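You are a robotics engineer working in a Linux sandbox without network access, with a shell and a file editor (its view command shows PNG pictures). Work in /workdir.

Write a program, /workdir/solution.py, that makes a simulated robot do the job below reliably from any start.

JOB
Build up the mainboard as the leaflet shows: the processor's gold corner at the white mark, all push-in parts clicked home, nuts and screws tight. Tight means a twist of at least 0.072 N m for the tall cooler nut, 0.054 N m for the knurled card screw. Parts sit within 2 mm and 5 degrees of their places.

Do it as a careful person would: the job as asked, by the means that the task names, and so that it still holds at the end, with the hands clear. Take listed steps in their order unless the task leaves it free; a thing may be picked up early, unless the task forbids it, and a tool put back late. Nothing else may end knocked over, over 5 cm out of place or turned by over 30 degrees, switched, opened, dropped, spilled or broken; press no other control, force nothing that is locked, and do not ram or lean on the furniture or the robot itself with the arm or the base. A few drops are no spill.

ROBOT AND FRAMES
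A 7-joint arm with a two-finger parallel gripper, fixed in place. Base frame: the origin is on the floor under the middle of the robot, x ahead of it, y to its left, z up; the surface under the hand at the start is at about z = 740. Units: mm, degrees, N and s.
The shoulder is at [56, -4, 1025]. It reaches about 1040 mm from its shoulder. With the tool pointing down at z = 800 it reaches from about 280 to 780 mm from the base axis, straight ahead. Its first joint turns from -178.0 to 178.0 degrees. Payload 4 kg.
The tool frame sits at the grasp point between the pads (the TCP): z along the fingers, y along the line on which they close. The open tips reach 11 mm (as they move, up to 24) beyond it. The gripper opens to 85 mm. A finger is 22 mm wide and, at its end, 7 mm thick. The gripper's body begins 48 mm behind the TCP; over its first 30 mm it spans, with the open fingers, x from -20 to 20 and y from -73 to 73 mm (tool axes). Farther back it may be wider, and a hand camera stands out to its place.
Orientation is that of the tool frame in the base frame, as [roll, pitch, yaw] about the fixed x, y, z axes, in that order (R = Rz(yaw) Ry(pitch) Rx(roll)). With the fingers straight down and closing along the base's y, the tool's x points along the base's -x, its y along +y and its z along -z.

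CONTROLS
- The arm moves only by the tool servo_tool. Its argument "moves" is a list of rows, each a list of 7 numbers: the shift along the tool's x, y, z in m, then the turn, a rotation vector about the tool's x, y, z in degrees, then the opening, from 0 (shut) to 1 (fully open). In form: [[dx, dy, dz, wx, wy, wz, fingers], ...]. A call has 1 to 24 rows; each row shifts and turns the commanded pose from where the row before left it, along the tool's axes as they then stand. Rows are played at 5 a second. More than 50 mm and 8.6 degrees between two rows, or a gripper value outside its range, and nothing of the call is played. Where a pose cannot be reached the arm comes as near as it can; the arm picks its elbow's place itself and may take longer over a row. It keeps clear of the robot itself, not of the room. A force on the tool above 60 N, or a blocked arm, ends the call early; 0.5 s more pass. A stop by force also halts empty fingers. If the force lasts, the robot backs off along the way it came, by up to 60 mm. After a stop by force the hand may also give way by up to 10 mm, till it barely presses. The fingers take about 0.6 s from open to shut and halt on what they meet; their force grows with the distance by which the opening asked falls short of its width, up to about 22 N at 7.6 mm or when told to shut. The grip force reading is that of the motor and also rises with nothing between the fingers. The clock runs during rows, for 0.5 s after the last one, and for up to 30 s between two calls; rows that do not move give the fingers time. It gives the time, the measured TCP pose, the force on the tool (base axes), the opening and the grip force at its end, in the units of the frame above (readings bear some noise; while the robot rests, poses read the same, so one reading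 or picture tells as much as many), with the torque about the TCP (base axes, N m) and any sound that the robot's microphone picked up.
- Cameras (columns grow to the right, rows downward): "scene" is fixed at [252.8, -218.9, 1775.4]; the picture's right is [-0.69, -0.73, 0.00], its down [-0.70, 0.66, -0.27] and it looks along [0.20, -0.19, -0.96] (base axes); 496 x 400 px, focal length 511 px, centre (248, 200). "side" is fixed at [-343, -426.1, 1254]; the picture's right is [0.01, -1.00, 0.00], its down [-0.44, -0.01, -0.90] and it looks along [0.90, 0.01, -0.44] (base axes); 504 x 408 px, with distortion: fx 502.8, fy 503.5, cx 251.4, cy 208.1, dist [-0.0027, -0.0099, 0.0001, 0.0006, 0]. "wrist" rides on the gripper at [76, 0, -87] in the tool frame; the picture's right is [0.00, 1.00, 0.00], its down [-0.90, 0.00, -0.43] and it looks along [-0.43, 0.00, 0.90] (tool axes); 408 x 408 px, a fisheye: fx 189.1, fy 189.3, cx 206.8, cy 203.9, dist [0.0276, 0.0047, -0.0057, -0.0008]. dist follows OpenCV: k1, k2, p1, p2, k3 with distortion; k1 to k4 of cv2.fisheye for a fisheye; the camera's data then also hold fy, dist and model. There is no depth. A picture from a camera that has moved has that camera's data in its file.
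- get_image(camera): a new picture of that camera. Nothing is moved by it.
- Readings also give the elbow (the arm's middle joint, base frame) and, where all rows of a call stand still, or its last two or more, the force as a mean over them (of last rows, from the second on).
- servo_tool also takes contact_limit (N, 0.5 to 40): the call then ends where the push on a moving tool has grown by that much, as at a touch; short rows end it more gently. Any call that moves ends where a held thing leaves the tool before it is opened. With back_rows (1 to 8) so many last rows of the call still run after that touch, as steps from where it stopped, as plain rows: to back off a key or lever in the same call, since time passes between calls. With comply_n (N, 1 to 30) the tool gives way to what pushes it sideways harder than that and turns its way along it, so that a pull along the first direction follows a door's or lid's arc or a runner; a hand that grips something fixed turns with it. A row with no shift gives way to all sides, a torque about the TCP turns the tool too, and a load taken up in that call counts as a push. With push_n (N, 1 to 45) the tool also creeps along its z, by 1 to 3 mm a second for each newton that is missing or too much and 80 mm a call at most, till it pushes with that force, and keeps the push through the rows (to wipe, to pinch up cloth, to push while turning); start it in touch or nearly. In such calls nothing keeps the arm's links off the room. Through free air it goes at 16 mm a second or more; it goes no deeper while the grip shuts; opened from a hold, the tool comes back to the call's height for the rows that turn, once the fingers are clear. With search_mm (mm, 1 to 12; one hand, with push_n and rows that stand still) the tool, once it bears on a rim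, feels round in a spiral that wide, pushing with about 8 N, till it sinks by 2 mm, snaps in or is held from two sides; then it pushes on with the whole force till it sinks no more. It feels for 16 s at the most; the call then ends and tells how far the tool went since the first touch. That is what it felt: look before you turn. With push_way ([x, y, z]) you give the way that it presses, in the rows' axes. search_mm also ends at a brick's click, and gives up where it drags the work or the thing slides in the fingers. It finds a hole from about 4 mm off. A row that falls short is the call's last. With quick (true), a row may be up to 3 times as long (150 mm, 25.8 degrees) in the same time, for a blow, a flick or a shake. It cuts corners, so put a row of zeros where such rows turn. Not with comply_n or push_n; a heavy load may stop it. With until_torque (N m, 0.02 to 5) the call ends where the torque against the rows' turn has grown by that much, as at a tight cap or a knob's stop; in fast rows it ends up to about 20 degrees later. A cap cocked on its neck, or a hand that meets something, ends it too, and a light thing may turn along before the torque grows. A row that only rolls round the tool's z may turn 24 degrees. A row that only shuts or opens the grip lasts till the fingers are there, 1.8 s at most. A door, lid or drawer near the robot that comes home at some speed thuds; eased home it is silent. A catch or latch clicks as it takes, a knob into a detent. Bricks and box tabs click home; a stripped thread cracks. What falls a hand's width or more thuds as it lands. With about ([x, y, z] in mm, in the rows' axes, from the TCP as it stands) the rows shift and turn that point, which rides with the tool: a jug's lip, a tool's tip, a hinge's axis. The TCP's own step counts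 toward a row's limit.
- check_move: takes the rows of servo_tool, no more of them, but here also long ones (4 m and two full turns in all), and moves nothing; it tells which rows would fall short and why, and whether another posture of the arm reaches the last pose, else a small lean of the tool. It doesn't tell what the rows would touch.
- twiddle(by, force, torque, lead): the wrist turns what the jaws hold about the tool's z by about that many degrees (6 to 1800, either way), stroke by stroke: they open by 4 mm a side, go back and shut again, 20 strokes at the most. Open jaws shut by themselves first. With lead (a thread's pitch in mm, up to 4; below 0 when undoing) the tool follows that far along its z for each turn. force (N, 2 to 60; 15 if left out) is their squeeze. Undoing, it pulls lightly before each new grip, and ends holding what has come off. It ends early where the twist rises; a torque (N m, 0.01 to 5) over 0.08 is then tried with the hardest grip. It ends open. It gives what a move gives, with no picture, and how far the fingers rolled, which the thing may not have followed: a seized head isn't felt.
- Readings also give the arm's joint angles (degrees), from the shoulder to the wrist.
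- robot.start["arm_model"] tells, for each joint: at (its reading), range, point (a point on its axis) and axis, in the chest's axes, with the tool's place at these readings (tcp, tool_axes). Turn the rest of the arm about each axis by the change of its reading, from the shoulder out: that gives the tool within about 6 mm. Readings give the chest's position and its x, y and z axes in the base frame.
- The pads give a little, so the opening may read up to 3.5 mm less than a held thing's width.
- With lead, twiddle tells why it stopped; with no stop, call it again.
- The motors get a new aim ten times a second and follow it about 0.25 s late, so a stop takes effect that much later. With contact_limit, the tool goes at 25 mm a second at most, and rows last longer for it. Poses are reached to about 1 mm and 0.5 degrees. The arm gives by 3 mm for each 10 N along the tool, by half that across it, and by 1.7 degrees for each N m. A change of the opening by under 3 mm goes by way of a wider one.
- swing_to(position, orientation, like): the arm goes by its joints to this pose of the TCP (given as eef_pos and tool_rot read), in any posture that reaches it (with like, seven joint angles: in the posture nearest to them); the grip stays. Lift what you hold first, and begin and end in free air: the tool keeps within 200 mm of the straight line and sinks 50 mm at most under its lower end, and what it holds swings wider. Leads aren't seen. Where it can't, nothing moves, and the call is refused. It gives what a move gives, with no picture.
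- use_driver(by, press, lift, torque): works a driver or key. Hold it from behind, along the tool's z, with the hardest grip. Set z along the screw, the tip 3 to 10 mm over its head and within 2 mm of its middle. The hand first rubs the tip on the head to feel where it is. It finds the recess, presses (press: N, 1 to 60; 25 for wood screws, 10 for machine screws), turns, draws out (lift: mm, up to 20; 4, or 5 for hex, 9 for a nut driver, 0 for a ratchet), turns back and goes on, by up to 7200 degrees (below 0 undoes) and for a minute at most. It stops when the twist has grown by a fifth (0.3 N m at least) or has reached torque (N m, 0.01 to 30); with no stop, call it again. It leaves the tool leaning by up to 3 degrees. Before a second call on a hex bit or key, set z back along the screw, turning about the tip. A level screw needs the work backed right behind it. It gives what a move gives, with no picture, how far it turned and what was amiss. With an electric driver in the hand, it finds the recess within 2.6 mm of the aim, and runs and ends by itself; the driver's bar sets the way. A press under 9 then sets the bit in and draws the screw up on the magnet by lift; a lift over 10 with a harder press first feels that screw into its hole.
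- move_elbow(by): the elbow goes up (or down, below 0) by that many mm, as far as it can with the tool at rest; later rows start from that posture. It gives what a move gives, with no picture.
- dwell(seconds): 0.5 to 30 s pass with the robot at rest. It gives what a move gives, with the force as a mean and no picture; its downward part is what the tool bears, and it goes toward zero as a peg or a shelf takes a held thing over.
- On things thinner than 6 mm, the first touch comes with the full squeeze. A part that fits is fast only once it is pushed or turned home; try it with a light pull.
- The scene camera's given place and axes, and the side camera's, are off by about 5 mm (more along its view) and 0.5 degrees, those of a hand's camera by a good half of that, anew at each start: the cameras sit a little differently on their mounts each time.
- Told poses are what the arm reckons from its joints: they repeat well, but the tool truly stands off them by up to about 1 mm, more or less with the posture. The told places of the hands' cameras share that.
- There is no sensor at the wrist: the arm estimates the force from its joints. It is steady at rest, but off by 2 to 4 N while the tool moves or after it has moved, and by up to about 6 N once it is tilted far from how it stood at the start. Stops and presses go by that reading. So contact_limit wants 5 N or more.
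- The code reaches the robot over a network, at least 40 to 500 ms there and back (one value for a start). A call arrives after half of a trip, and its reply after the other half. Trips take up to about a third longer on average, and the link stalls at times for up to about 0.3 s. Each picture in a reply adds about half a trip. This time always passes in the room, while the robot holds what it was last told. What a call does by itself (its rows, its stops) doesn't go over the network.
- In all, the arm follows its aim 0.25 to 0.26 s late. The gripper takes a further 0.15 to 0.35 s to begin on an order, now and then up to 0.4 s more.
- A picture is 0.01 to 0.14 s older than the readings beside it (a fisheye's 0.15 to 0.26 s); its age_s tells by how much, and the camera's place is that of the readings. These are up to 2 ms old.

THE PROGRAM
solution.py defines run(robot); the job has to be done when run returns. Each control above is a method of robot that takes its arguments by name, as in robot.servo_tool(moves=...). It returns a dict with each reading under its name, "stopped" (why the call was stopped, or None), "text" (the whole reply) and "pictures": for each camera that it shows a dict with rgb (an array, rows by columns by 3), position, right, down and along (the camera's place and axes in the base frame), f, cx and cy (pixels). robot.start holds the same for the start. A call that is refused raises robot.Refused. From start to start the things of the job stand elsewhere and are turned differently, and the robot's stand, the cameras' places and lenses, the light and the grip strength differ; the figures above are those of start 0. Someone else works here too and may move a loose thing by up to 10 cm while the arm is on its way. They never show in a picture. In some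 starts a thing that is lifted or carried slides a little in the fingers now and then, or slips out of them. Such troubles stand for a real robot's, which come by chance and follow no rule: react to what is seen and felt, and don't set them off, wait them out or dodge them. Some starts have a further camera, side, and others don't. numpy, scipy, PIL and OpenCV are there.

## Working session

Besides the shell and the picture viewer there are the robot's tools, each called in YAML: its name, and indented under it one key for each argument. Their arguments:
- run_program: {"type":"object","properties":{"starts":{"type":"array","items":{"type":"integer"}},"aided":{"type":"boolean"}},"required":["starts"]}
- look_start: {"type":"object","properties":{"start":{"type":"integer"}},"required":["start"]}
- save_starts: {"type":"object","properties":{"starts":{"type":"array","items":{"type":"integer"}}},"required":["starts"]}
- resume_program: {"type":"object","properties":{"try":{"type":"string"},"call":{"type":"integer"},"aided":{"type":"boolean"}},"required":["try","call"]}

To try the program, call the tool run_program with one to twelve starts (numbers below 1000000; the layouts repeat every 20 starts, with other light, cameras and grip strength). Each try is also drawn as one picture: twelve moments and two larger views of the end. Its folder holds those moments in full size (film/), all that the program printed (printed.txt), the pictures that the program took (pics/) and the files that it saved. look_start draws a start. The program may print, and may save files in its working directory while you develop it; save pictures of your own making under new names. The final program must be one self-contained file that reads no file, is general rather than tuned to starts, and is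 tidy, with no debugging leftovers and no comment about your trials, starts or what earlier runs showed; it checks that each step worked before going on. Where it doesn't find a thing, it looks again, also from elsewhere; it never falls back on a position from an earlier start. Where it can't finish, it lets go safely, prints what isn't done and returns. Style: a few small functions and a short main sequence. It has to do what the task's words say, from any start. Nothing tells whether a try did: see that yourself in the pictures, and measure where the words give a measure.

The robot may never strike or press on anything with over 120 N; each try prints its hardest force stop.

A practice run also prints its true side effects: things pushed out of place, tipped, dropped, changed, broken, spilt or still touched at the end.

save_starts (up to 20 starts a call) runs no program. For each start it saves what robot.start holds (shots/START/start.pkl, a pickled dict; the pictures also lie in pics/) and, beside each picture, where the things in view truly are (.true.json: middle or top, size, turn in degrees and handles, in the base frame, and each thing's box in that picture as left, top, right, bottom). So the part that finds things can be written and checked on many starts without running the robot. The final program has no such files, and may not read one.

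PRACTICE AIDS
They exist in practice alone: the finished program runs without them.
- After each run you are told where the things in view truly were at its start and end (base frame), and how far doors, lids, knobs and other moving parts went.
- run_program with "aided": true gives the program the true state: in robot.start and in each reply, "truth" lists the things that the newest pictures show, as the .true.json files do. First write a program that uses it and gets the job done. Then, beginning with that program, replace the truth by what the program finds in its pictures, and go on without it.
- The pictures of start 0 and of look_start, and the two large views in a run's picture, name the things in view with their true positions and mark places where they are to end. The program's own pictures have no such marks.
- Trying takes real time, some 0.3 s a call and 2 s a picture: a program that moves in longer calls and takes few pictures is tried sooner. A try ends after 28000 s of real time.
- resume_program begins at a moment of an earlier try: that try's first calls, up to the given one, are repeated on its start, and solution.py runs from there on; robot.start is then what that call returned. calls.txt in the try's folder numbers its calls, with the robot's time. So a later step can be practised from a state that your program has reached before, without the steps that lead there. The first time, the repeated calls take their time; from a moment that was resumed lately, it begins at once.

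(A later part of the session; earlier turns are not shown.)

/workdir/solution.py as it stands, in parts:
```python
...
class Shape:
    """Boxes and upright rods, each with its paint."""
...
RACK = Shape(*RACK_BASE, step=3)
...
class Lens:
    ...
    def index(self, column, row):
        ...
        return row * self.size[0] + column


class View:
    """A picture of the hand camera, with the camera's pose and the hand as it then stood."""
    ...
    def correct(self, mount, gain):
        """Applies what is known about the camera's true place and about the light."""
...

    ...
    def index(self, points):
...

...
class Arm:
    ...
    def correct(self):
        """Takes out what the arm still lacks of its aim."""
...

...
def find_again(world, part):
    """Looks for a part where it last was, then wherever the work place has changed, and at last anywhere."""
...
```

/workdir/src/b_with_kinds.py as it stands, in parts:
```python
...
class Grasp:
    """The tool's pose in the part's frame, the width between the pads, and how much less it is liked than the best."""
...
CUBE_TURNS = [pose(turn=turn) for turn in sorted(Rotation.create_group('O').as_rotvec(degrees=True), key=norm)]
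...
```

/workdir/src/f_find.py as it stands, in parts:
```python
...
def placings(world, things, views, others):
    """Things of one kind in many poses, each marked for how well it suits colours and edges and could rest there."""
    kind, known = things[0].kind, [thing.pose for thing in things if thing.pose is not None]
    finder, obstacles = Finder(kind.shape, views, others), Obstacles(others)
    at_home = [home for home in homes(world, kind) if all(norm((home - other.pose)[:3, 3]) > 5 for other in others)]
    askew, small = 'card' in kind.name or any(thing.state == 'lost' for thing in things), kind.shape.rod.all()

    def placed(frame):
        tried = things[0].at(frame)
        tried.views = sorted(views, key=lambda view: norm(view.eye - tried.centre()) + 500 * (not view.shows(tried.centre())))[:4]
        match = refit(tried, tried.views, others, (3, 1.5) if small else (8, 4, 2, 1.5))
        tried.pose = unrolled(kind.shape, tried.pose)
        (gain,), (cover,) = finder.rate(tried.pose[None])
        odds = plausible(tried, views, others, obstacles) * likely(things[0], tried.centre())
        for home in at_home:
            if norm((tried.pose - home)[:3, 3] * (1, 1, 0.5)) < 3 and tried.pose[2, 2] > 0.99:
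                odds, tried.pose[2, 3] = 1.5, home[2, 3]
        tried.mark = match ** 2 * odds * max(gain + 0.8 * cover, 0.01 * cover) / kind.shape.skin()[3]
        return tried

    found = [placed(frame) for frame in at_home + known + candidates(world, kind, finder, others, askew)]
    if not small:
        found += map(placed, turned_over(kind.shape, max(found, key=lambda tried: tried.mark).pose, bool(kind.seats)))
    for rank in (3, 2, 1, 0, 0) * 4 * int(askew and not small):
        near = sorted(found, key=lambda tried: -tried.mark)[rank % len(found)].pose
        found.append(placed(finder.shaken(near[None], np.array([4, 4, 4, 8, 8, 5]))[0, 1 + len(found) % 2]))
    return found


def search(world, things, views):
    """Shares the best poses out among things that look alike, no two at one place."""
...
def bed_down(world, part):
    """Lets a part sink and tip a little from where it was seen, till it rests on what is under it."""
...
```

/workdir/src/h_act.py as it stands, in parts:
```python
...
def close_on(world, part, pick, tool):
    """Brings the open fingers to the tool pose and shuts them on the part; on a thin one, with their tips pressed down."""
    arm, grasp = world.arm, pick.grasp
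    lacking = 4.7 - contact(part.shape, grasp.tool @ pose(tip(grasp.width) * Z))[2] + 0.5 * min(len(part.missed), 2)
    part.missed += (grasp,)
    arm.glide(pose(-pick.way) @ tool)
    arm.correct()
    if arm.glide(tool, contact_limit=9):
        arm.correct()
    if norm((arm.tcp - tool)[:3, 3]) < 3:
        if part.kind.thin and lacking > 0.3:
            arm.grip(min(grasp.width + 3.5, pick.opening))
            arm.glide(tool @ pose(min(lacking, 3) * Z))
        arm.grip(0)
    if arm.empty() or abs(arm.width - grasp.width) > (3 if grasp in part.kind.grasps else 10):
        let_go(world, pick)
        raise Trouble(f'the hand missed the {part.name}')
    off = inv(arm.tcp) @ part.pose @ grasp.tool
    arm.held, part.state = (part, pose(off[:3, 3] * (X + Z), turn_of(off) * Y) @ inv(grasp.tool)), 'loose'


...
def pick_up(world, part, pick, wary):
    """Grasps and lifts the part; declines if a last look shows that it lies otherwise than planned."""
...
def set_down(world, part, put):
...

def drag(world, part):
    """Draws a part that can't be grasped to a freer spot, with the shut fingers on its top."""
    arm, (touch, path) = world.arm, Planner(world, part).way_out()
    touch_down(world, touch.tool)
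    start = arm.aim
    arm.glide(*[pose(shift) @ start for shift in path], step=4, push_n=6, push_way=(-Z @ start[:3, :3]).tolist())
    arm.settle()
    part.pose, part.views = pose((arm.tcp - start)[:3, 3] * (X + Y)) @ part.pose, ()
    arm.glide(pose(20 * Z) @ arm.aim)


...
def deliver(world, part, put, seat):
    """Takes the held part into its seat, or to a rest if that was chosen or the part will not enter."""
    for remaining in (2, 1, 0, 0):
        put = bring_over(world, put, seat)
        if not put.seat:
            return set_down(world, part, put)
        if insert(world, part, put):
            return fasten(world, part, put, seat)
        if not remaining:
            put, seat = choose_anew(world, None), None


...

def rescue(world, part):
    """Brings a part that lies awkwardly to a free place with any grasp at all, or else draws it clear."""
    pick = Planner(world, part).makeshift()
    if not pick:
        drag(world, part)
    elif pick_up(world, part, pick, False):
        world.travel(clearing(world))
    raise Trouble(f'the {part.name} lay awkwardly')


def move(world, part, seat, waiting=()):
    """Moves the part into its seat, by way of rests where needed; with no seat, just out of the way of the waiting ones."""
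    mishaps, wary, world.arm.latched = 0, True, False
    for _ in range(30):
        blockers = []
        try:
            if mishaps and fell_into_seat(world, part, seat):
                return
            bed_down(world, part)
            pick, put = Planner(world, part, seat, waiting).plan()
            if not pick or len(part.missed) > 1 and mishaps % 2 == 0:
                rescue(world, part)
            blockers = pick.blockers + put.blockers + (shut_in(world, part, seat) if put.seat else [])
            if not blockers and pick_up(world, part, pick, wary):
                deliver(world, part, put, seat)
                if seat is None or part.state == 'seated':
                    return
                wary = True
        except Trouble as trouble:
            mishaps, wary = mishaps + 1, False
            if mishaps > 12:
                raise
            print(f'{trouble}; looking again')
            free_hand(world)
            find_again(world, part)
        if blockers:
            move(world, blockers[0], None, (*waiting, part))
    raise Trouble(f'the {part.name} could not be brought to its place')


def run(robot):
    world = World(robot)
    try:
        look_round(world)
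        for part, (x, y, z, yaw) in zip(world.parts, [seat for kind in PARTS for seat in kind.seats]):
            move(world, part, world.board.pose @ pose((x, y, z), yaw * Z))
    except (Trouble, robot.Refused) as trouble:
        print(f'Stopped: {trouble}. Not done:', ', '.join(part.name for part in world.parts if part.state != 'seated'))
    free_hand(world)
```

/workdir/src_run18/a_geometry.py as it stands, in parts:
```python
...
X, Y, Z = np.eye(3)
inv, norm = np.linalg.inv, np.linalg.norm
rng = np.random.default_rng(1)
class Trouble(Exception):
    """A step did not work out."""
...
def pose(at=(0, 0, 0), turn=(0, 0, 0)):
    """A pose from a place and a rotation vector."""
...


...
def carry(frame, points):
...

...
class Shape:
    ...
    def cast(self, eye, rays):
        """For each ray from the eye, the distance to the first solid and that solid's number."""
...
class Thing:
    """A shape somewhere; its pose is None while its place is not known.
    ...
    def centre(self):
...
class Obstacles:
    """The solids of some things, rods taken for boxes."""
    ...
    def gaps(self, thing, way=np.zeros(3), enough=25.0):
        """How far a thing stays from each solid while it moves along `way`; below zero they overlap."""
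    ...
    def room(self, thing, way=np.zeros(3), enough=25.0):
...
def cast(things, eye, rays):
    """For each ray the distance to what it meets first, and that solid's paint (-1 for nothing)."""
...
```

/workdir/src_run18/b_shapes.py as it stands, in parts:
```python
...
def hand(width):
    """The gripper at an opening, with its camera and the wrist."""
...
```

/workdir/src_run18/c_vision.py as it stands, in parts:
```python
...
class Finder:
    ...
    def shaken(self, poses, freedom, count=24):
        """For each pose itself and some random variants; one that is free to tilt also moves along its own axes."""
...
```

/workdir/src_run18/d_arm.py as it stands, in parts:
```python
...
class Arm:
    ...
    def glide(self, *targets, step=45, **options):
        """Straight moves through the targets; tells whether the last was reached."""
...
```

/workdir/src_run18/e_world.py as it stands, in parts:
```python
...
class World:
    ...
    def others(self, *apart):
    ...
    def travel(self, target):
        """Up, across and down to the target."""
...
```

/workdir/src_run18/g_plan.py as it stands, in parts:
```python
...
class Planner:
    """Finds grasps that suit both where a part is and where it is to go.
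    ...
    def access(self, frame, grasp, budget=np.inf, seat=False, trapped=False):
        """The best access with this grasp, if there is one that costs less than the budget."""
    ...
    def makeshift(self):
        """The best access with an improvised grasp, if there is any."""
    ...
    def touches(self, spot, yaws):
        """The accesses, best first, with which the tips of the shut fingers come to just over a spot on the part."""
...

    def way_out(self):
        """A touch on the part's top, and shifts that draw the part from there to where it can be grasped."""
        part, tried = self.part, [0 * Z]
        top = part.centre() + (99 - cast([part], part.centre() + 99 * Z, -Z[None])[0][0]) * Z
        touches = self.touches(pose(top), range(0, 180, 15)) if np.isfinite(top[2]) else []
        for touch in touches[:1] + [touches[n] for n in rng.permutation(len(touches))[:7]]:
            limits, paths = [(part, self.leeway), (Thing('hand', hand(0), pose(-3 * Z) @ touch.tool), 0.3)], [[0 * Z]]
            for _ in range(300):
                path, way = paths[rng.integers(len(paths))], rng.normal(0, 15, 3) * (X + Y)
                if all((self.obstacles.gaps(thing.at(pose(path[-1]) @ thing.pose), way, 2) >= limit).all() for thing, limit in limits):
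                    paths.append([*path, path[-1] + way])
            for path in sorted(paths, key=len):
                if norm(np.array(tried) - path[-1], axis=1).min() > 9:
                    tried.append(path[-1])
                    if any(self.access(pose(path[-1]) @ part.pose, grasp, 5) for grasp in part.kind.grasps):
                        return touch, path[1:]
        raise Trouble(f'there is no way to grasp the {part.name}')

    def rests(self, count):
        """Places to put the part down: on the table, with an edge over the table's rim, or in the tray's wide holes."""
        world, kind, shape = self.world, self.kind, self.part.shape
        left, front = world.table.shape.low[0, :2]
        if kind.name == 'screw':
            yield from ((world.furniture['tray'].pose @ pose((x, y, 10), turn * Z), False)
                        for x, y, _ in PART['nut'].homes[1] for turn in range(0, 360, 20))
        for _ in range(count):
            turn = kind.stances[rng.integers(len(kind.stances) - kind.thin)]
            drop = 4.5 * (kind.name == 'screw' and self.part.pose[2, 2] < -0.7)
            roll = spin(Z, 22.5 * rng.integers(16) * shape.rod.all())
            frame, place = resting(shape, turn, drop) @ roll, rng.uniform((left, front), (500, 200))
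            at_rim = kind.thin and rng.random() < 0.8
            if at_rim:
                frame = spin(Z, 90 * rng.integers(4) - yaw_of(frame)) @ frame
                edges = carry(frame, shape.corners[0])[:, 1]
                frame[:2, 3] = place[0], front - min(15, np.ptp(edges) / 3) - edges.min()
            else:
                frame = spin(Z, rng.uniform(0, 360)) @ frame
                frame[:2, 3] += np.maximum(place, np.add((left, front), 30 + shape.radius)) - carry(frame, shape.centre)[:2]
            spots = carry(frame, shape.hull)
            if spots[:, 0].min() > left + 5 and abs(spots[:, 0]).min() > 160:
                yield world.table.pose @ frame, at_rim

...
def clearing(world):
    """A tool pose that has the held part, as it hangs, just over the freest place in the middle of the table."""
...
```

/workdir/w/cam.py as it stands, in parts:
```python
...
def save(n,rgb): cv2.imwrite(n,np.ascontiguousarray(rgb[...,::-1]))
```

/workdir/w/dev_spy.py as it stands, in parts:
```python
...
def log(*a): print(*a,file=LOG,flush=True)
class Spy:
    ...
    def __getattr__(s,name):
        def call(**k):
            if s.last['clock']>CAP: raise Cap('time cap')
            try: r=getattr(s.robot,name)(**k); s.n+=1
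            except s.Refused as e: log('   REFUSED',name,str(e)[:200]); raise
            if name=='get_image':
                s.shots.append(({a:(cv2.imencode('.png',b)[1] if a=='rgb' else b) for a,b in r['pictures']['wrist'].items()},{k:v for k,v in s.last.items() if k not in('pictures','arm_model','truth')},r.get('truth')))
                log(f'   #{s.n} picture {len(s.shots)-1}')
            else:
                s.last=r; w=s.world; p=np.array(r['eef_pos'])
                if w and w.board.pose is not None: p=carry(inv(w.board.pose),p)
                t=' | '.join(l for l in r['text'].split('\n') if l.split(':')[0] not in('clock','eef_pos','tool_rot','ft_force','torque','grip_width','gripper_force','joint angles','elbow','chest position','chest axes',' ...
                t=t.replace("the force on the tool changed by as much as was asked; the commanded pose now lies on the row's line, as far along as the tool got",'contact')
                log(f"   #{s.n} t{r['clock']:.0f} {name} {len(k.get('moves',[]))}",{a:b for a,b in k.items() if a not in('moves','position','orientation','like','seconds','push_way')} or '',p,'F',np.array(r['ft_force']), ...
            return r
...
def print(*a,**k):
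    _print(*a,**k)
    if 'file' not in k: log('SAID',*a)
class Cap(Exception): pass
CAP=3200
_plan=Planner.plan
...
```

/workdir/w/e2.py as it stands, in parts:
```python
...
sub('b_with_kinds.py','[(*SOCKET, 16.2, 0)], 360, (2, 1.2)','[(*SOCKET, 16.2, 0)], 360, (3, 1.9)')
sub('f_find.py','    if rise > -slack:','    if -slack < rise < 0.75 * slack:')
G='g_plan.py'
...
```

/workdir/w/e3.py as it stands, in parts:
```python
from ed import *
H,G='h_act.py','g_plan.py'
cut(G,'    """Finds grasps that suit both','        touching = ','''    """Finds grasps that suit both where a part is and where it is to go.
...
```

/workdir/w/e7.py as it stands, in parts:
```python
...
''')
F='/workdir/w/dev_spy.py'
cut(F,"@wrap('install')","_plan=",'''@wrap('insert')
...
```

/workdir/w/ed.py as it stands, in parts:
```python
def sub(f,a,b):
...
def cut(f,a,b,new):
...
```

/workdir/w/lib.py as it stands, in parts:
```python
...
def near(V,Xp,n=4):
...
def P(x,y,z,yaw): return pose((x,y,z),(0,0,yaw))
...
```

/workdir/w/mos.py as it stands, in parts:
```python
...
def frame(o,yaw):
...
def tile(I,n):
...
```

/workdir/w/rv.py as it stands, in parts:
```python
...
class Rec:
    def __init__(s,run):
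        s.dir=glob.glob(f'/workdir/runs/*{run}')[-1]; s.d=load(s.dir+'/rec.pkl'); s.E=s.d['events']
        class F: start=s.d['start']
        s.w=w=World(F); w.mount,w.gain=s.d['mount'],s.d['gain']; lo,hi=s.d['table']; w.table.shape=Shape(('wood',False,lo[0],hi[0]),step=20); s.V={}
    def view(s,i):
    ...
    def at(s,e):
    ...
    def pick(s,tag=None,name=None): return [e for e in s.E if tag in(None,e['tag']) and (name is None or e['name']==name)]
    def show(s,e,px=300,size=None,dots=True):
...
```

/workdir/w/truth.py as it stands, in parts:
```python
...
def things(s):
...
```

View /workdir/w/t.png

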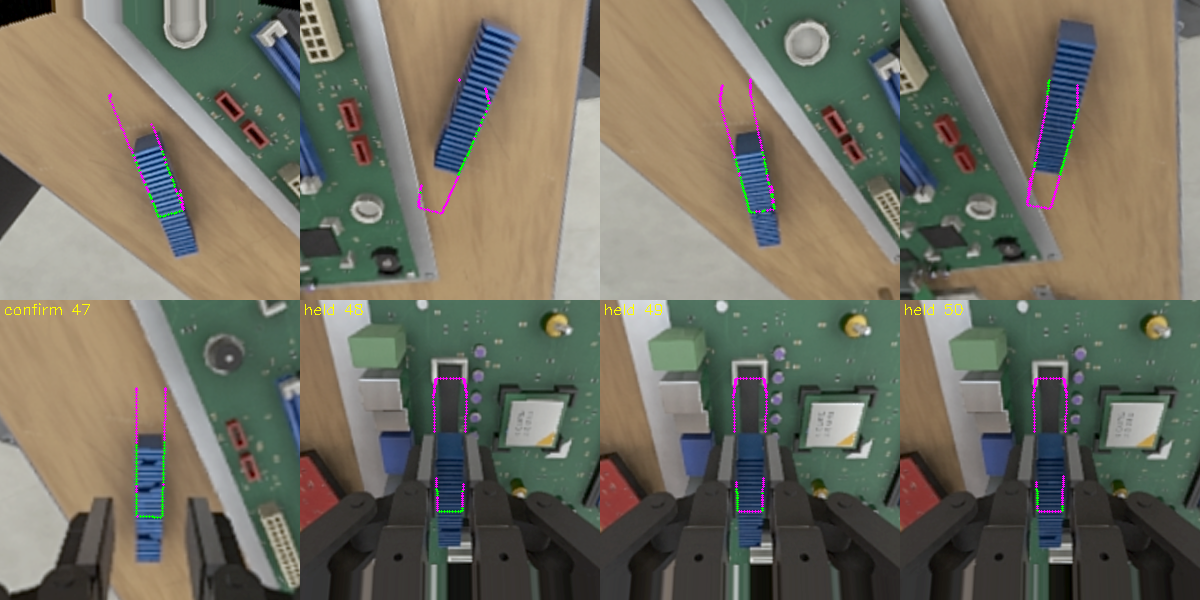

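```bash
cd /workdir/w && export OMP_NUM_THREADS=1 OPENBLAS_NUM_THREADS=1 && python3 - <<'EOF'
from ed import *
sub('h_act.py','''        if not put.seat:
            return set_down(world, part, put)
        if insert''','''        if not put.seat:
            set_down(world, part, put)
            if remaining == 2:
                return
            raise Trouble(f'the {part.name} would not go in')
        if insert''')
EOF
cat > t1.py <<'EOF'
from rv import *
R=Rec('018_start124'); ims=[]
e=R.pick('again')[-1]; ims+=R.show(e,size=200,px=400)[:2]
e=R.pick('rescue')[-1]; w,t,V=R.at(e)
print(inv(w.furniture['rack'].pose)@t.pose)
t0=time.time(); P=Planner(w,t)
print('leeway',P.leeway[P.leeway<0.9],[o.name for o in P.obstacles.owner[P.leeway<0.9]])
top = t.centre() + (99 - cast([t], t.centre() + 99 * Z, -Z[None])[0][0]) * Z
for s in (0,2,5,10): print(s,len(P.touches(pose(top+s*Z),range(0,180,15))))
for k in range(3):
    m=P.makeshift(); print(m and (m.grasp.width,m.grasp.cost,m.cost),time.time()-t0)
save('t.png',tile(ims,2))
EOF
python3 t1.py; tail -30 ../runs/018_start124/log.txt | cut -c1-200
```

```text
[[  1.    -0.01  -0.02 -14.35]
 [ -0.02  -0.39  -0.92  33.78]
 [  0.     0.92  -0.39  20.36]
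 [  0.     0.     0.     1.  ]]
leeway [-1.01  0.3   0.16 -1.3   -inf -3.13] ['rack', 'rack', 'rack', 'rack', 'rack', 'rack']
0 0
2 0
5 0
10 6
None 2.663926601409912
None 4.947886943817139
None 7.331513166427612
   #816 t1518 swing_to 0  [229.   37.1  84.8] F [-0.1 -0.4  0.8] Tz 0.17 w 85.3 j3 1 
   #817 t1522 swing_to 0  [264.9  37.6 122.5] F [-0.5  0.8  1.2] Tz 0.09 w 85.3 j3 3 
   #818 t1523 servo_tool 1  [264.8  37.5 122.4] F [-0.5  0.7  1.4] Tz 0.1 w 85.3 j3 3 
   #819 t1524 dwell 0  [264.8  37.5 122.3] F [-0.4  0.9  1.4] Tz 0.16 w 85.3 j3 3 
   #820 picture 142
found memory card [275.9 107.9  13.3] [-0.0, 0.92, -0.39] mark 70 pics 2 cpu 2 TRUE []
PLAN memory card NO PICK [275.9 107.9  14.1] up [-0.0, 0.92, -0.39]
RESCUE memory card [275.9 107.9  14.1] [-0.0, 0.92, -0.39]
   #821 t1532 servo_tool 9  [253.1 105.5  99.1] F [-0.1  0.1  0.5] Tz 0.15 w 36.5 j3 -11 
   #822 t1533 dwell 0  [253.4 105.4  99.5] F [-0.1  0.1  0.2] Tz 0.17 w 36.5 j3 -11 
   #823 picture 143
confirm memory card True q0.39 moved [-0.  -0.1 -1. ] [ 0.1  0.2 -0.1]
CLOSE memory card w24.3 overlap 2.2 at [266.  108.7  36.1] z [0.37, 0.1, -0.92] y [-0.02, 1.0, 0.09]
   #824 t1534 servo_tool 1  [253.2 105.7  70.7] F [0.9 0.5 1.6] Tz 0.04 w 36.5 j3 -12 
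   #825 t1535 dwell 0  [253.1 104.7  67.9] F [0.7 0.4 1.1] Tz 0.24 w 36.5 j3 -12 
   #826 t1536 servo_tool 1  [252.9 104.9  69.4] F [0.5 0.8 0.6] Tz -0.01 w 36.5 j3 -12 
   #827 t1539 servo_tool 1 {'contact_limit': 9} [265.8 109.2  37.4] F [0.3 0.9 1. ] Tz 0.1 w 36.5 j3 -12 
   #828 t1540 dwell 0  [265.9 109.2  37.1] F [0.2 1.  1.3] Tz 0.2 w 36.5 j3 -11 
   #829 t1540 servo_tool 1  [266.3 108.2  36.6] F [0.7 1.1 1.3] Tz 0.21 w 36.5 j3 -12 
   #830 t1542 servo_tool 3  [266.3 108.2  36.8] F [0.4 0.2 1.8] Tz 0.21 w 27.5 j3 -12 
   #831 t1543 servo_tool 1  [266.3 108.6  36.4] F [0.7 2.7 5.2] Tz 0.14 w 27.5 j3 -12 
   #832 t1545 servo_tool 3  [266.6 109.7  44.5] F [ 0.2  5.5 14.4] Tz 0.03 w 14.3 j3 -12 
   #833 t1547 servo_tool 3  [267.3 110.   44. ] F [0.4 1.4 0.7] Tz 0.35 w 35.9 j3 -11 
   #834 t1548 servo_tool 1  [253.6 105.1  65.7] F [-0.8  0.4  0.3] Tz 0.26 w 35.9 j3 -11 
SAID Stopped: the hand missed the memory card. Not done: memory card, processor sink, nut, nut, fan, network card, graphics card, screw, screw
   #835 t1549 dwell 0  [253.8 105.2  65.8] F [-0.6  0.6  0.6] Tz 0.21 w 35.9 j3 -11 
   #836 t1550 servo_tool 1 {'contact_limit': 15} [253.9 104.9  91. ] F [-0.8  1.2 -0.7] Tz 0.2 w 35.9 j3 -12 
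   #837 t1552 servo_tool 2  [254.6 104.3 177.7] F [0.6 0.5 0.2] Tz 0.24 w 35.9 j3 -12 
SAID t1552
cpu 228.561561859
```

View /workdir/w/t.png

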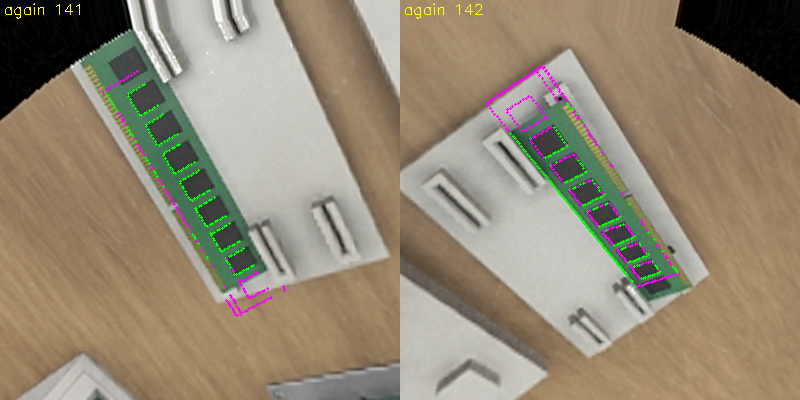

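```bash
cd /workdir/w && export OMP_NUM_THREADS=1 OPENBLAS_NUM_THREADS=1 && python3 - <<'EOF'
from ed import *
sub('f_find.py','''        found.append(placed(finder.shaken(near[None], np.array([4, 4, 4, 8, 8, 5]))[0, 1 + len(found) % 2]))
''','''        found.append(placed(finder.shaken(near[None], np.array([4, 4, 4, 8, 8, 5]))[0, 1 + len(found) % 2]))
    if kind.seats and kind.shape.radius > 35:
        best = max(found, key=lambda tried: tried.mark).pose
        found += [placed(best @ pose(slide * X)) for slide in (-31, -15.6, 15.6, 31)]
''')
cut('g_plan.py','    def way_out','    def rests','''    def way_out(self):
        """A touch on the part's upper face, and shifts along that face that draw the part to where it can be grasped."""
        part, tried = self.part, [0 * Z]
        face = max((part.pose @ turn for turn in CUBE_TURNS), key=lambda frame: frame[2, 2])[:3, :3]
        spot = pose(part.centre() + (99 - cast([part], part.centre() + 99 * Z, -Z[None])[0][0]) * Z)
        spot[:3, :3] = face
        touches = self.touches(spot, range(0, 180, 15)) if np.isfinite(spot[2, 3]) else []
        for touch in touches[:1] + [touches[n] for n in rng.permutation(len(touches))[:7]]:
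            fingers, paths = Thing('hand', hand(0), pose(-3 * Z) @ touch.tool), [[0 * Z]]
            for _ in range(300):
                path, way = paths[rng.integers(len(paths))], face @ (rng.normal(0, 15, 3) * (X + Y))
                if all((self.obstacles.gaps(thing.at(pose(path[-1] * axes) @ thing.pose), way * axes, 2) >= limit).all()
                       for thing, axes, limit in ((part, 1, self.leeway), (fingers, X + Y, 0.3))):
                    paths.append([*path, path[-1] + way])
            for path in sorted(paths, key=len):
                if norm(np.array(tried) - path[-1], axis=1).min() > 9:
                    tried.append(path[-1])
                    if any(self.access(pose(path[-1]) @ part.pose, grasp, 5) for grasp in part.kind.grasps):
                        return touch, np.array(path[1:]) * (X + Y)
        return None

''')
sub('h_act.py','''def drag(world, part):
    """Draws a part that can't be grasped to a freer spot, with the shut fingers on its top."""
    arm, (touch, path) = world.arm, Planner(world, part).way_out()
''','''def drag(world, part, touch, path):
    """Draws a part that can't be grasped to a freer spot, with the shut fingers on its top."""
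    arm = world.arm
''')
cut('h_act.py','def rescue','def move','''def rescue(world, part):
    """Brings a part that lies awkwardly to a free place with any grasp at all, or draws it clear if that has failed."""
    planner = Planner(world, part)
    pick = planner.makeshift()
    failed = sum(grasp not in part.kind.grasps for grasp in part.missed)
    way = planner.way_out() if not pick or failed % 2 else None
    if way:
        part.missed += (Grasp(np.eye(4), 0, 0),) * (failed % 2)
        drag(world, part, *way)
    elif pick and pick_up(world, part, pick, False):
        world.travel(clearing(world))
    raise Trouble(f'the {part.name} lay awkwardly')


''')
EOF
cat > t1.py <<'EOF'
from rv import *
R=Rec('018_start124'); ims=[]
for e in R.pick('again'):
    w,t,V=R.at(e); K=inv(w.furniture['rack'].pose); a=carry(K,t.centre()); t.state='lost'; t.pose=e['before']
    search(w,[t],V[:2]); print(e['shots'][0],len(V),a,carry(K,t.centre()),t.pose[2,:3],'%.0f'%(1000*t.mark)); t.state='loose'; R.V.clear()
bed_down(w,t); print(K@t.pose)
for k in range(4):
    t0=time.time(); P=Planner(w,t); r=P.way_out(); m=P.makeshift()
    print(r and ((K@r[0].tool)[:3,2:].T,r[1]@K[:3,:3].T), m and (m.grasp.width,m.grasp.cost,m.cost),time.time()-t0)
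EOF
python3 t1.py; grep -v "^   #" ../runs/018_start124/log.txt | grep -A200 -m1 "TROUBLE memory" | cut -c1-150 | head -60; grep -n -B3 -m1 "TROUBLE memory" ../runs/018_start124/log.txt | cut -c1-200
```

```text
50 18 [ 93.25 -86.53   7.83] [ 93.44 -86.65   7.72] [-0.05  0.02  1.  ] 259
73 2 [-424.81 -307.45    9.88] [-424.91 -307.46    9.81] [-0.    0.01  1.  ] 366
85 18 [ 0.58 21.07 14.27] [ 0.67 21.43 13.69] [ 0.    0.94 -0.34] 288
103 2 [ 0.48 21.19 14.11] [ 0.49 21.57 13.7 ] [ 0.    0.94 -0.34] 281
105 2 [ 0.57 20.96 14.25] [ 0.58 21.34 13.92] [ 0.    0.94 -0.34] 302
107 2 [ 0.66 21.07 14.33] [ 0.66 21.44 13.97] [ 0.    0.94 -0.34] 302
109 2 [ 0.55 21.24 13.84] [ 0.58 21.6  13.57] [ 0.    0.94 -0.34] 276
111 2 [ 0.69 21.22 13.67] [ 0.7  21.59 13.32] [ 0.    0.95 -0.31] 269
113 2 [16.33 21.03 14.06] [ 0.65 21.39 13.52] [ 0.    0.94 -0.33] 283
116 18 [-17.2   19.63  13.86] [-1.63 19.67 13.57] [-0.    0.95 -0.32] 219
135 2 [-14.83  19.79  13.62] [ 0.69 19.73 13.16] [-0.    0.95 -0.32] 203
137 2 [-14.99  19.96  13.76] [ 0.61 19.9  13.55] [-0.    0.94 -0.34] 202
139 2 [-14.68  19.96  13.32] [ 0.88 19.88 13.14] [ 0.    0.95 -0.32] 215
141 2 [-14.57  19.99  13.58] [ 0.89 20.03 13.08] [ 0.    0.95 -0.32] 195
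[[ 1.   -0.01 -0.02  1.19]
 [-0.02 -0.32 -0.95 34.23]
 [ 0.01  0.95 -0.32 18.52]
 [ 0.    0.    0.    1.  ]]
None None 3.9377779960632324
None None 4.1061341762542725
None None 4.119816780090332
None None 4.057579755783081
TROUBLE memory card
found memory card [291.1 108.5  13.9] [-0.0, 0.91, -0.41] mark 353 pics 18 cpu 12 TRUE []
PLAN memory card NO PICK [291.1 108.5  14.3] up [-0.0, 0.91, -0.41]
RESCUE memory card [291.1 108.5  14.3] [-0.0, 0.91, -0.41]
DRAG memory card
SAID there is no way to grasp the memory card; looking again
TROUBLE memory card
found memory card [291.  108.6  13.7] [0.0, 0.91, -0.41] mark 349 pics 2 cpu 2 TRUE []
PLAN memory card NO PICK [291.  108.6  13.7] up [0.0, 0.91, -0.41]
RESCUE memory card [291.  108.6  13.7] [0.0, 0.91, -0.41]
DRAG memory card
SAID there is no way to grasp the memory card; looking again
TROUBLE memory card
found memory card [291.1 108.4  13.9] [0.0, 0.91, -0.41] mark 347 pics 2 cpu 2 TRUE []
PLAN memory card NO PICK [291.1 108.4  14.7] up [0.0, 0.91, -0.41]
RESCUE memory card [291.1 108.4  14.7] [0.0, 0.91, -0.41]
DRAG memory card
SAID there is no way to grasp the memory card; looking again
TROUBLE memory card
found memory card [291.2 108.5  14. ] [0.0, 0.91, -0.41] mark 209 pics 2 cpu 2 TRUE []
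PLAN memory card NO PICK [291.2 108.5  14.6] up [0.0, 0.91, -0.41]
RESCUE memory card [291.2 108.5  14.6] [0.0, 0.91, -0.41]
DRAG memory card
SAID there is no way to grasp the memory card; looking again
TROUBLE memory card
found memory card [291.1 108.7  13.5] [0.0, 0.92, -0.39] mark 133 pics 2 cpu 2 TRUE []
PLAN memory card NO PICK [291.1 108.7  14.3] up [0.0, 0.92, -0.39]
RESCUE memory card [291.1 108.7  14.3] [0.0, 0.92, -0.39]
DRAG memory card
SAID there is no way to grasp the memory card; looking again
TROUBLE memory card
found memory card [291.2 108.6  13.3] [0.0, 0.92, -0.4] mark 77 pics 2 cpu 2 TRUE []
PLAN memory card NO PICK [291.2 108.6  13.3] up [0.0, 0.92, -0.4]
RESCUE memory card [291.2 108.6  13.3] [0.0, 0.92, -0.4]
DRAG memory card
SAID there is no way to grasp the memory card; looking again
TROUBLE memory card
found memory card [306.9 108.   13.6] [0.0, 0.91, -0.41] mark 267 pics 2 cpu 2 TRUE []
PLAN memory card NO PICK [306.9 108.   14.4] up [0.0, 0.91, -0.41]
RESCUE memory card [306.9 108.   14.4] [0.0, 0.91, -0.41]
confirm memory card True q0.44 moved [-0.1 -0.1 -0.8] [-0.1 -0.2 -0.1]
CLOSE memory card w30.0 overlap 2.9 at [381.4  97.7  32.2] z [0.01, 0.41, -0.91] y [0.03, 0.91, 0.41]
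SAID the hand missed the memory card; looking again
TROUBLE memory card
found memory card [273.3 107.6  13.5] [-0.0, 0.92, -0.4] mark 232 pics 18 cpu 13 TRUE []
PLAN memory card NO PICK [273.3 107.6  14.2] up [-0.0, 0.92, -0.4]
RESCUE memory card [273.3 107.6  14.2] [-0.0, 0.92, -0.4]
confirm memory card True q0.38 moved [ 0.1 -0.1 -1.6] [ 0.4  1.  -0.1]
CLOSE memory card w30.0 overlap 2.8 at [198.1 103.3  30.7] z [0.02, 0.38, -0.92] y [0.04, 0.92, 0.38]
SAID the hand missed the memory card; looking again
TROUBLE memory card
found memory card [275.7 107.7  13.3] [-0.0, 0.92, -0.4] mark 195 pics 2 cpu 2 TRUE []
PLAN memory card NO PICK [275.7 107.7  13.3] up [-0.0, 0.92, -0.4]
RESCUE memory card [275.7 107.7  13.3] [-0.0, 0.92, -0.4]
DRAG memory card
SAID there is no way to grasp the memory card; looking again
TROUBLE memory card
found memory card [275.5 107.8  13.4] [-0.0, 0.92, -0.39] mark 208 pics 2 cpu 2 TRUE []
PLAN memory card NO PICK [275.5 107.8  14. ] up [-0.0, 0.92, -0.39]
RESCUE memory card [275.5 107.8  14. ] [-0.0, 0.92, -0.39]
572-   #492 t911 servo_tool 3  [286.7 120.8  88.9] F [0.6 0.3 0.3] Tz 0.0 w 11.9 j3 -19 
573-   #493 t912 servo_tool 1 {'contact_limit': 15} [286.5 120.2 114. ] F [-0.5  0.5  0.5] Tz 0.06 w 11.9 j3 -19 
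574-   #494 t914 servo_tool 2  [286.3 121.2 176.9] F [0.2 0.4 0.9] Tz 0.15 w 11.9 j3 -18 
575:TROUBLE memory card
```

```bash
cd /workdir/w && export OMP_NUM_THREADS=1 OPENBLAS_NUM_THREADS=1 && grep -n -A3 "def tries" ../src/*.py; sed -n '/^class Obstacles/,/^def /p' ../src/a_geometry.py; cat > t1.py <<'EOF'
from rv import *
R=Rec('018_start124'); ims=[]
e=R.pick('again')[3]
w,t,V=R.at(e); K=inv(w.furniture['rack'].pose)
bed_down(w,t); print(K@t.pose)
self=Planner(w,t); part=t
face = max((part.pose @ turn for turn in CUBE_TURNS), key=lambda frame: frame[2, 2])[:3, :3]
spot = pose(part.centre() + (99 - cast([part], part.centre() + 99 * Z, -Z[None])[0][0]) * Z)
spot[:3, :3] = face
print(K@spot)
for s in (0,1,2,4): print(s,len(self.touches(spot@pose(s*Z), range(0, 180, 15))))
print(self.leeway[self.leeway<.9])
for way in [X,-X,Y,-Y]:
    d=face@way*10; g=self.obstacles.gaps(t,d,2); print(K[:3,:3]@d,(g>=self.leeway).all(),g[self.leeway<.9])
EOF
python3 t1.py
```

```text
../src/a_geometry.py:194:    def tries(self, point):
../src/a_geometry.py-195-        return sum(norm(place - point) < 15 for place in self.sought)
../src/a_geometry.py-196-
../src/a_geometry.py-197-    def at(self, frame):
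class Obstacles:
    """The solids of some things, rods taken for boxes."""

    def __init__(self, things):
        self.middle = np.vstack([carry(thing.pose, thing.shape.middle) for thing in things])
        self.half = np.vstack([thing.shape.half for thing in things])
        self.owner = np.repeat(things, [len(thing.shape.half) for thing in things])
        self.axes = np.vstack([np.tile(thing.pose[:3, :3].T, (len(thing.shape.half), 1, 1)) for thing in things])

    def gaps(self, thing, way=np.zeros(3), enough=25.0):
        """How far a thing stays from each solid while it moves along `way`; below zero they overlap."""
        turn, sweep, half = self.axes @ thing.pose[:3, :3], self.axes @ way / 2, thing.shape.half
        offset = self.axes @ (carry(thing.pose, thing.shape.middle) + way / 2 - self.middle[:, None]).transpose(0, 2, 1)
        apart = (abs(offset) - (self.half + abs(sweep))[..., None] - abs(turn) @ half.T).max(1)
        n, m = np.nonzero(apart < enough)
        sides = np.concatenate([turn.transpose(0, 2, 1), sweep[:, None]], 1)[n]
        crossed = [np.cross(sides, axis) for axis in np.eye(3)] + [np.cross(sides[:, :3], sides[:, 3:])]
        axes = unit(np.concatenate([sides, *crossed], 1))
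        spans = abs(axes) @ self.half[n, :, None] + abs(axes @ turn[n]) @ half[m, :, None] + abs(axes @ sweep[n, :, None])
        beyond = np.where(norm(axes, axis=2) > 0.99, (abs(axes @ offset[n, :, m, None]) - spans)[..., 0], -np.inf)
        apart[n, m] = np.maximum(apart[n, m], beyond.max(1))
        return np.minimum(apart.min(1), enough)

    def room(self, thing, way=np.zeros(3), enough=25.0):
        return self.gaps(thing, way, enough).min()


def gap_between(shape, first, second):
[[ 1.   -0.    0.01  0.4 ]
 [ 0.   -0.41 -0.91 34.84]
 [ 0.01  0.91 -0.41 20.34]
 [ 0.    0.    0.    1.  ]]
[[ 1.   -0.01 -0.    0.48]
 [ 0.    0.91 -0.41 21.2 ]
 [ 0.01  0.41  0.91 14.99]
 [ 0.    0.    0.    1.  ]]
0 2
1 2
2 2
4 0
[-1.93 -0.25  0.09 -2.33 -2.69]
[10.    0.04  0.05] True [-0.93  0.75  1.09 -1.33 -1.69]
[-10.    -0.04  -0.05] True [-0.98  0.74  1.09 -1.33 -1.69]
[-0.05  9.12  4.09] False [-0.93 -0.33 -0.21 -8.56 -2.79]
[ 0.05 -9.12 -4.09] False [-5.02  0.75  1.09 -4.07 -1.69]
```

```bash
cd /workdir/w && export OMP_NUM_THREADS=1 OPENBLAS_NUM_THREADS=1 && cat >> t1.py <<'EOF'
O=self.obstacles
for n in np.flatnonzero(self.leeway<.9): print(O.owner[n].name,carry(K,O.middle[n]),O.half[n],self.leeway[n])
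print([(p.state,carry(K,p.centre())) for p in w.parts if p.name=='memory card'])
print(w.furniture['rack'].shape.low)
EOF
python3 t1.py | tail -16
```

```text
rack [ 0.  32.  24.5] [66.5  0.7 13.5] -2.328374095021159
rack [ 0.  32.  25.5] [60.   1.8  6.5] -2.689375162573432
[('seated', array([-240.95, -136.77,   27.42])), ('seated', array([-240.35, -156.76,   27.52])), ('loose', array([ 0.48, 21.19, 14.11]))]
[[-80.  -48.    0. ]
 [-69.5 -37.    8. ]
 [-69.5  -5.    8. ]
 [-69.5  27.    8. ]
 [ 40.5 -37.    8. ]
 [ 40.5  -5.    8. ]
 [ 40.5  27.    8. ]
 [-66.5 -32.7  11. ]
 [-66.5  -0.7  11. ]
 [-66.5  31.3  11. ]
 [-60.  -33.8  19. ]
 [-60.   -1.8  19. ]
 [-60.   30.2  19. ]]
```

```bash
cd /workdir/w && export OMP_NUM_THREADS=1 OPENBLAS_NUM_THREADS=1 && sed -i "s/; s.V={}/; s.V={}; w.furniture['rack'].shape=RACK/" rv.py && python3 - <<'EOF'
from ed import *
sub('a_geometry.py','norm(place - point) < 15 for','norm(place - point) < max(15, self.shape.radius / 2) for')
EOF
python3 t1.py | sed -n 9,20p; cat > t2.py <<'EOF'
from rv import *
R=Rec('018_start124'); ims=[]
for n in (2,3,7):
    e=R.pick('again')[n]
    w,t,V=R.at(e); K=inv(w.furniture['rack'].pose); bed_down(w,t)
    for k in range(3):
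        t0=time.time(); P=Planner(w,t); r=P.way_out(); m=P.makeshift()
        print(r and ((K@r[0].tool)[:3,2:].T.tolist(),(r[1]@K[:3,:3].T).round().tolist()), m and (m.grasp.width,m.grasp.cost,m.cost),time.time()-t0)
EOF
python3 t2.py | sed 's/\(\.[0-9][0-9]\)[0-9]*/\1/g'
```

```text
0 133
1 134
2 135
4 141
[-1.93 -0.25  0.09]
[10.    0.04  0.05] True [-0.93  0.75  1.09]
[-10.    -0.04  -0.05] True [-0.98  0.74  1.09]
[-0.05  9.12  4.09] False [-0.93 -0.33 -0.21]
[ 0.05 -9.12 -4.09] False [-5.02  0.75  1.09]
rack [0. 0. 4.] [80. 48.  4.] -1.9261979593661671
rack [-55.   32.   11.5] [14.5  5.   3.5] -0.25310087839099005
rack [55.  32.  11.5] [14.5  5.   3.5] 0.09199096577698196
([[9.63e-05, 0.40, -0.91], [0.56, 10.11, 40.49]], [[18.0, 1.0, 0.0], [42.0, 2.0, 0.0], [58.0, -0.0, 0.0], [84.0, 0.0, 0.0], [86.0, 14.0, 0.0]]) None 3.34
([[-0.14, 0.52, -0.83], [2.10, 8.01, 41.48]], [[20.0, 1.0, 0.0], [35.0, -1.0, 0.0], [50.0, 4.0, 0.0], [75.0, 8.0, 0.0], [86.0, 27.0, 0.0]]) None 3.51
([[0.35, 0.18, -0.91], [-3.33, 11.19, 43.56]], [[27.0, 1.0, 0.0], [40.0, 1.0, 0.0], [52.0, 1.0, 0.0], [69.0, 7.0, 0.0], [90.0, 1.0, 0.0]]) None 3.75
None None 4.04
None None 4.05
([[0.00, 0.40, -0.91], [0.39, 10.05, 39.81]], [[30.0, -0.0, 0.0], [16.0, -1.0, 0.0], [25.0, 1.0, 0.0], [53.0, 0.0, 0.0], [78.0, 1.0, 0.0], [99.0, -1.0, 0.0]]) None 3.29
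None None 4.09
([[-0.14, 0.51, -0.84], [2.15, 8.46, 40.61]], [[5.0, 0.0, 0.0], [41.0, 0.0, 0.0], [53.0, -0.0, 0.0], [50.0, 0.0, 0.0], [94.0, 2.0, 0.0]]) None 3.73
None None 4.14
```

```bash
cd /workdir/w && export OMP_NUM_THREADS=1 OPENBLAS_NUM_THREADS=1 && grep -c "dragged by" ../runs/*/log.txt | grep -v ":0"; python3 - <<'EOF'
from ed import *
cut('g_plan.py','    def way_out','    def rests','''    def way_out(self):
        """A touch on the part's upper face, and shifts that draw the part from there to where it can be grasped, or has more room."""
        part, table, ways = self.part, self.world.table, []
        spot = max((part.pose @ turn for turn in CUBE_TURNS), key=lambda frame: frame[2, 2])
        spot[:3, 3] = part.centre() + (99 - cast([part], part.centre() + 99 * Z, -Z[None])[0][0]) * Z
        touches = self.touches(spot, range(0, 180, 15)) if np.isfinite(spot[2, 3]) else []

        def inland(shift):
            return min(*(carry(inv(table.pose), part.centre() + shift) - table.shape.low[0])[:2], 40)

        for touch in touches[:1] + [touches[n] for n in rng.permutation(len(touches))[:7]]:
            fingers, paths = Thing('hand', hand(0), pose(-3 * Z) @ touch.tool), [[0 * Z]]
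            for _ in range(300):
                path, way = paths[rng.integers(len(paths))], spot[:3, :2] @ rng.normal(0, 15, 2)
                if inland(path[-1] + way) >= inland(0) and all(
                        (self.obstacles.gaps(thing.at(pose(path[-1] * axes) @ thing.pose), way * axes, 2) >= limit).all()
                        for thing, axes, limit in ((part, 1, self.leeway - 0.7 * (spot[2, 2] < 0.99)), (fingers, X + Y, 0.3))):
                    paths.append([*path, path[-1] + way])
            for path in sorted(paths, key=len):
                if min(norm(end - path[-1]) for end in [0 * Z] + [shifts[-1] for _, shifts in ways]) > 12:
                    ways.append((touch, path))
                    if any(self.access(pose(path[-1]) @ part.pose, grasp, 5) for grasp in part.kind.grasps):
                        return ways[-1]
        above = Obstacles(self.world.others(part, table))
        return max(ways, key=lambda way: above.gaps(part.at(pose(way[1][-1]) @ part.pose)).sum(), default=None)

''')
sub('h_act.py','arm.glide(*[pose(shift) @ start for shift in path]','arm.glide(*[pose(shift * (X + Y)) @ start for shift in path[1:]]')
cut('h_act.py','def rescue','def move','''def rescue(world, part):
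    """Brings a part that lies awkwardly to a free place with any grasp at all, or draws it clear; if one fails, the other."""
    planner = Planner(world, part)
    pick, part.awkward = planner.makeshift(), part.awkward + 1
    way = planner.way_out() if not pick or part.awkward % 3 == 0 else None
    if way:
        drag(world, part, *way)
    elif pick and pick_up(world, part, pick, False):
        world.travel(clearing(world))
    raise Trouble(f'the {part.name} lay awkwardly')


''')
EOF
sed -n '/^class Thing/,/^class Obst/p' ../src/a_geometry.py; sed -i 's/(r\[1\]@K/(np.array(r[1])@K/' t2.py; python3 t2.py | sed 's/\(\.[0-9][0-9]\)[0-9]*/\1/g'; sed -n 490,496p ../runs/018_start124/calls.txt | cut -c1-150; cat build.py
```

```text
../runs/016_start100/log.txt:6
../runs/016_start106/log.txt:1
../runs/016_start107/log.txt:3
../runs/016_start108/log.txt:4
../runs/016_start109/log.txt:2
../runs/016_start113/log.txt:2
../runs/016_start114/log.txt:4
class Thing:
    """A shape somewhere; its pose is None while its place is not known.

    The state of a part is 'home' (untouched on the tray or rack), 'loose', 'lost' (it may have fallen) or 'seated'.
    `views` are the pictures that its pose was taken from, and `mark` tells how well it suits them. Since it was last
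    lifted, the grasps in `missed` have failed, and it was thought to be at the places in `sought`."""
    name: str
    shape: Shape
    pose: np.ndarray = None
    kind: object = None
    state: str = ''
    views: list = ()
    mark: float = 0
    missed: tuple = ()
    sought: tuple = ()

    def centre(self):
        return carry(self.pose, self.shape.centre)

    def tries(self, point):
        return sum(norm(place - point) < max(15, self.shape.radius / 2) for place in self.sought)

    def at(self, frame):
        return Thing(self.name, self.shape, frame, self.kind)


class Obstacles:
([[9.63e-05, 0.40, -0.91], [0.56, 10.11, 40.49]], [[0.0, 0.0, 0.0], [8.0, 20.0, 9.0]]) None 3.12
([[9.63e-05, 0.40, -0.91], [0.56, 10.11, 40.49]], [[0.0, 0.0, 0.0], [-20.0, 17.0, 8.0]]) None 3.10
([[9.63e-05, 0.40, -0.91], [0.56, 10.11, 40.49]], [[0.0, 0.0, 0.0], [-13.0, 11.0, 5.0]]) None 3.27
([[0.00, 0.40, -0.91], [0.39, 10.05, 39.81]], [[0.0, 0.0, 0.0], [17.0, 15.0, 7.0]]) None 3.14
([[0.00, 0.40, -0.91], [0.39, 10.05, 39.81]], [[0.0, 0.0, 0.0], [-5.0, 14.0, 6.0]]) None 3.13
([[0.00, 0.40, -0.91], [0.39, 10.05, 39.81]], [[0.0, 0.0, 0.0], [-17.0, 24.0, 11.0]]) None 3.29
([[0.00, 0.39, -0.92], [0.62, 10.55, 39.58]], [[0.0, 0.0, 0.0], [11.0, 16.0, 7.0]]) None 3.22
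([[0.00, 0.39, -0.92], [0.62, 10.55, 39.58]], [[0.0, 0.0, 0.0], [19.0, 18.0, 8.0]]) None 3.11
([[0.00, 0.39, -0.92], [0.62, 10.55, 39.58]], [[0.0, 0.0, 0.0], [3.0, 21.0, 9.0]]) None 3.16
490 908.2 s servo_tool
491 909.3 s dwell
492 910.9 s servo_tool
493 912.5 s servo_tool
494 914.3 s servo_tool
495 915.6 s servo_tool
496 920.3 s swing_to
import glob,sys
src=''.join(open(f).read() for f in sorted(glob.glob('/workdir/src/[a-y]_*.py')))
for f in sys.argv[1:]: src+='\n\n'+open(f).read()
open('/workdir/solution.py','w').write(src.rstrip()+'\n')
```

```bash
cd /workdir/w && export OMP_NUM_THREADS=1 OPENBLAS_NUM_THREADS=1 && python3 - <<'EOF'
from ed import *
sub('h_act.py','''    pick, part.awkward = planner.makeshift(), part.awkward + 1
    way = planner.way_out() if not pick or part.awkward % 3 == 0 else None
''','''    pick = planner.makeshift()
    way = planner.way_out() if not pick or len(part.sought) in (3, 6, 9) else None
''')
sub('h_act.py','''    if arm.glide(tool, contact_limit=9):
        arm.correct()
    if norm((arm.tcp - tool)[:3, 3]) < 3:''','''    idle = arm.force
    if arm.glide(tool, contact_limit=9) or norm(arm.force - idle) < 4 and arm.glide(tool, contact_limit=9):
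        arm.correct()
    if norm((arm.tcp - tool)[:3, 3]) < 3.5:''')
sub('h_act.py','except (Trouble, robot.Refused) as trouble:','except Exception as trouble:')
sub('/workdir/w/dev_spy.py','class Cap(Exception)','class Cap(BaseException)')
sub('/workdir/w/dev_spy.py',"    if 'file' not in k: log('SAID',*a)","    if 'file' not in k: log('SAID',*a)\n    if 'file' not in k and str(a[0]).startswith('Stopped'): log(traceback.format_exc())")
sub('/workdir/w/dev_spy.py','CAP=3200','CAP=3600')
EOF
cat > mkres.py <<'EOF'
# usage: mkres.py run tag name index  -> writes dev_res.py that restores the state of that event
from rv import *
import base64,zlib
R=Rec(sys.argv[1]); e=R.pick(sys.argv[2],sys.argv[3])[int(sys.argv[4])]; w,t,V=R.at(e)
st=R.d['start']; st={k:v for k,v in st.items() if k in('arm_model','chest position')}|{'pictures':{'wrist':R.d['start']['pictures']['wrist']}}
s0=R.pick('stock')[0]
D=dict(start=st,mount=R.d['mount'],gain=R.d['gain'],table=R.d['table'],things=e['things'],first=s0['things'],shots=[(p,r) for p,r,_ in R.d['shots'][1:15]],part=w.things.index(t),before=e.get('before',e['pose']))
open('dev_res.py','w').write("import base64,zlib\nD=pickle.loads(zlib.decompress(base64.b64decode(%r)))\n"%base64.b64encode(zlib.compress(pickle.dumps(D))).decode()+'''
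_spy=Spy.__init__
def _i(s,robot): _spy(s,robot); s.start={**robot.start,**D['start']}
Spy.__init__=_i
def look_round(w):
    w.mount,w.gain=D['mount'],D['gain']; lo,hi=D['table']; w.table.shape=Shape(('wood',False,lo[0],hi[0]),step=20); w.furniture['rack'].shape=RACK
    for t,(n,p,st) in zip(w.things,D['first']): t.pose=p
    w.first_places=[p.at(p.pose) for p in w.parts]
    for t,(n,p,st) in zip(w.things,D['things']): t.pose,t.state,t.mark=p,st,0.1
    w.level=w.board.pose[2,3]
    for p,r in D['shots']:
        T=pose(r['eef_pos']); T[:3,:3]=Rotation.from_euler('xyz',r['tool_rot'],degrees=True).as_matrix()
        w.first_views.append(View(dict(p,rgb=cv2.imdecode(p['rgb'],1)),Thing('hand',hand(round(r['grip_width'])),T),w.lens,w.mount,w.gain))
    part=w.things[D['part']]; part.pose=D['before']; find_again(w,part)
_move=move
def move(world,part,seat,waiting=()):
    if part.state!='seated':
        _move(world,part,seat,waiting)
        if seat is not None and part is world.things[D['part']]: raise Cap()
''')
EOF
python3 mkres.py 018_start124 again "memory card" 0 && cd .. && python3 w/build.py w/dev_spy.py w/dev_res.py && ls -la solution.py
```

```text
-rw-r--r-- 1 agent agent 5784248 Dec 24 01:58 solution.py
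```

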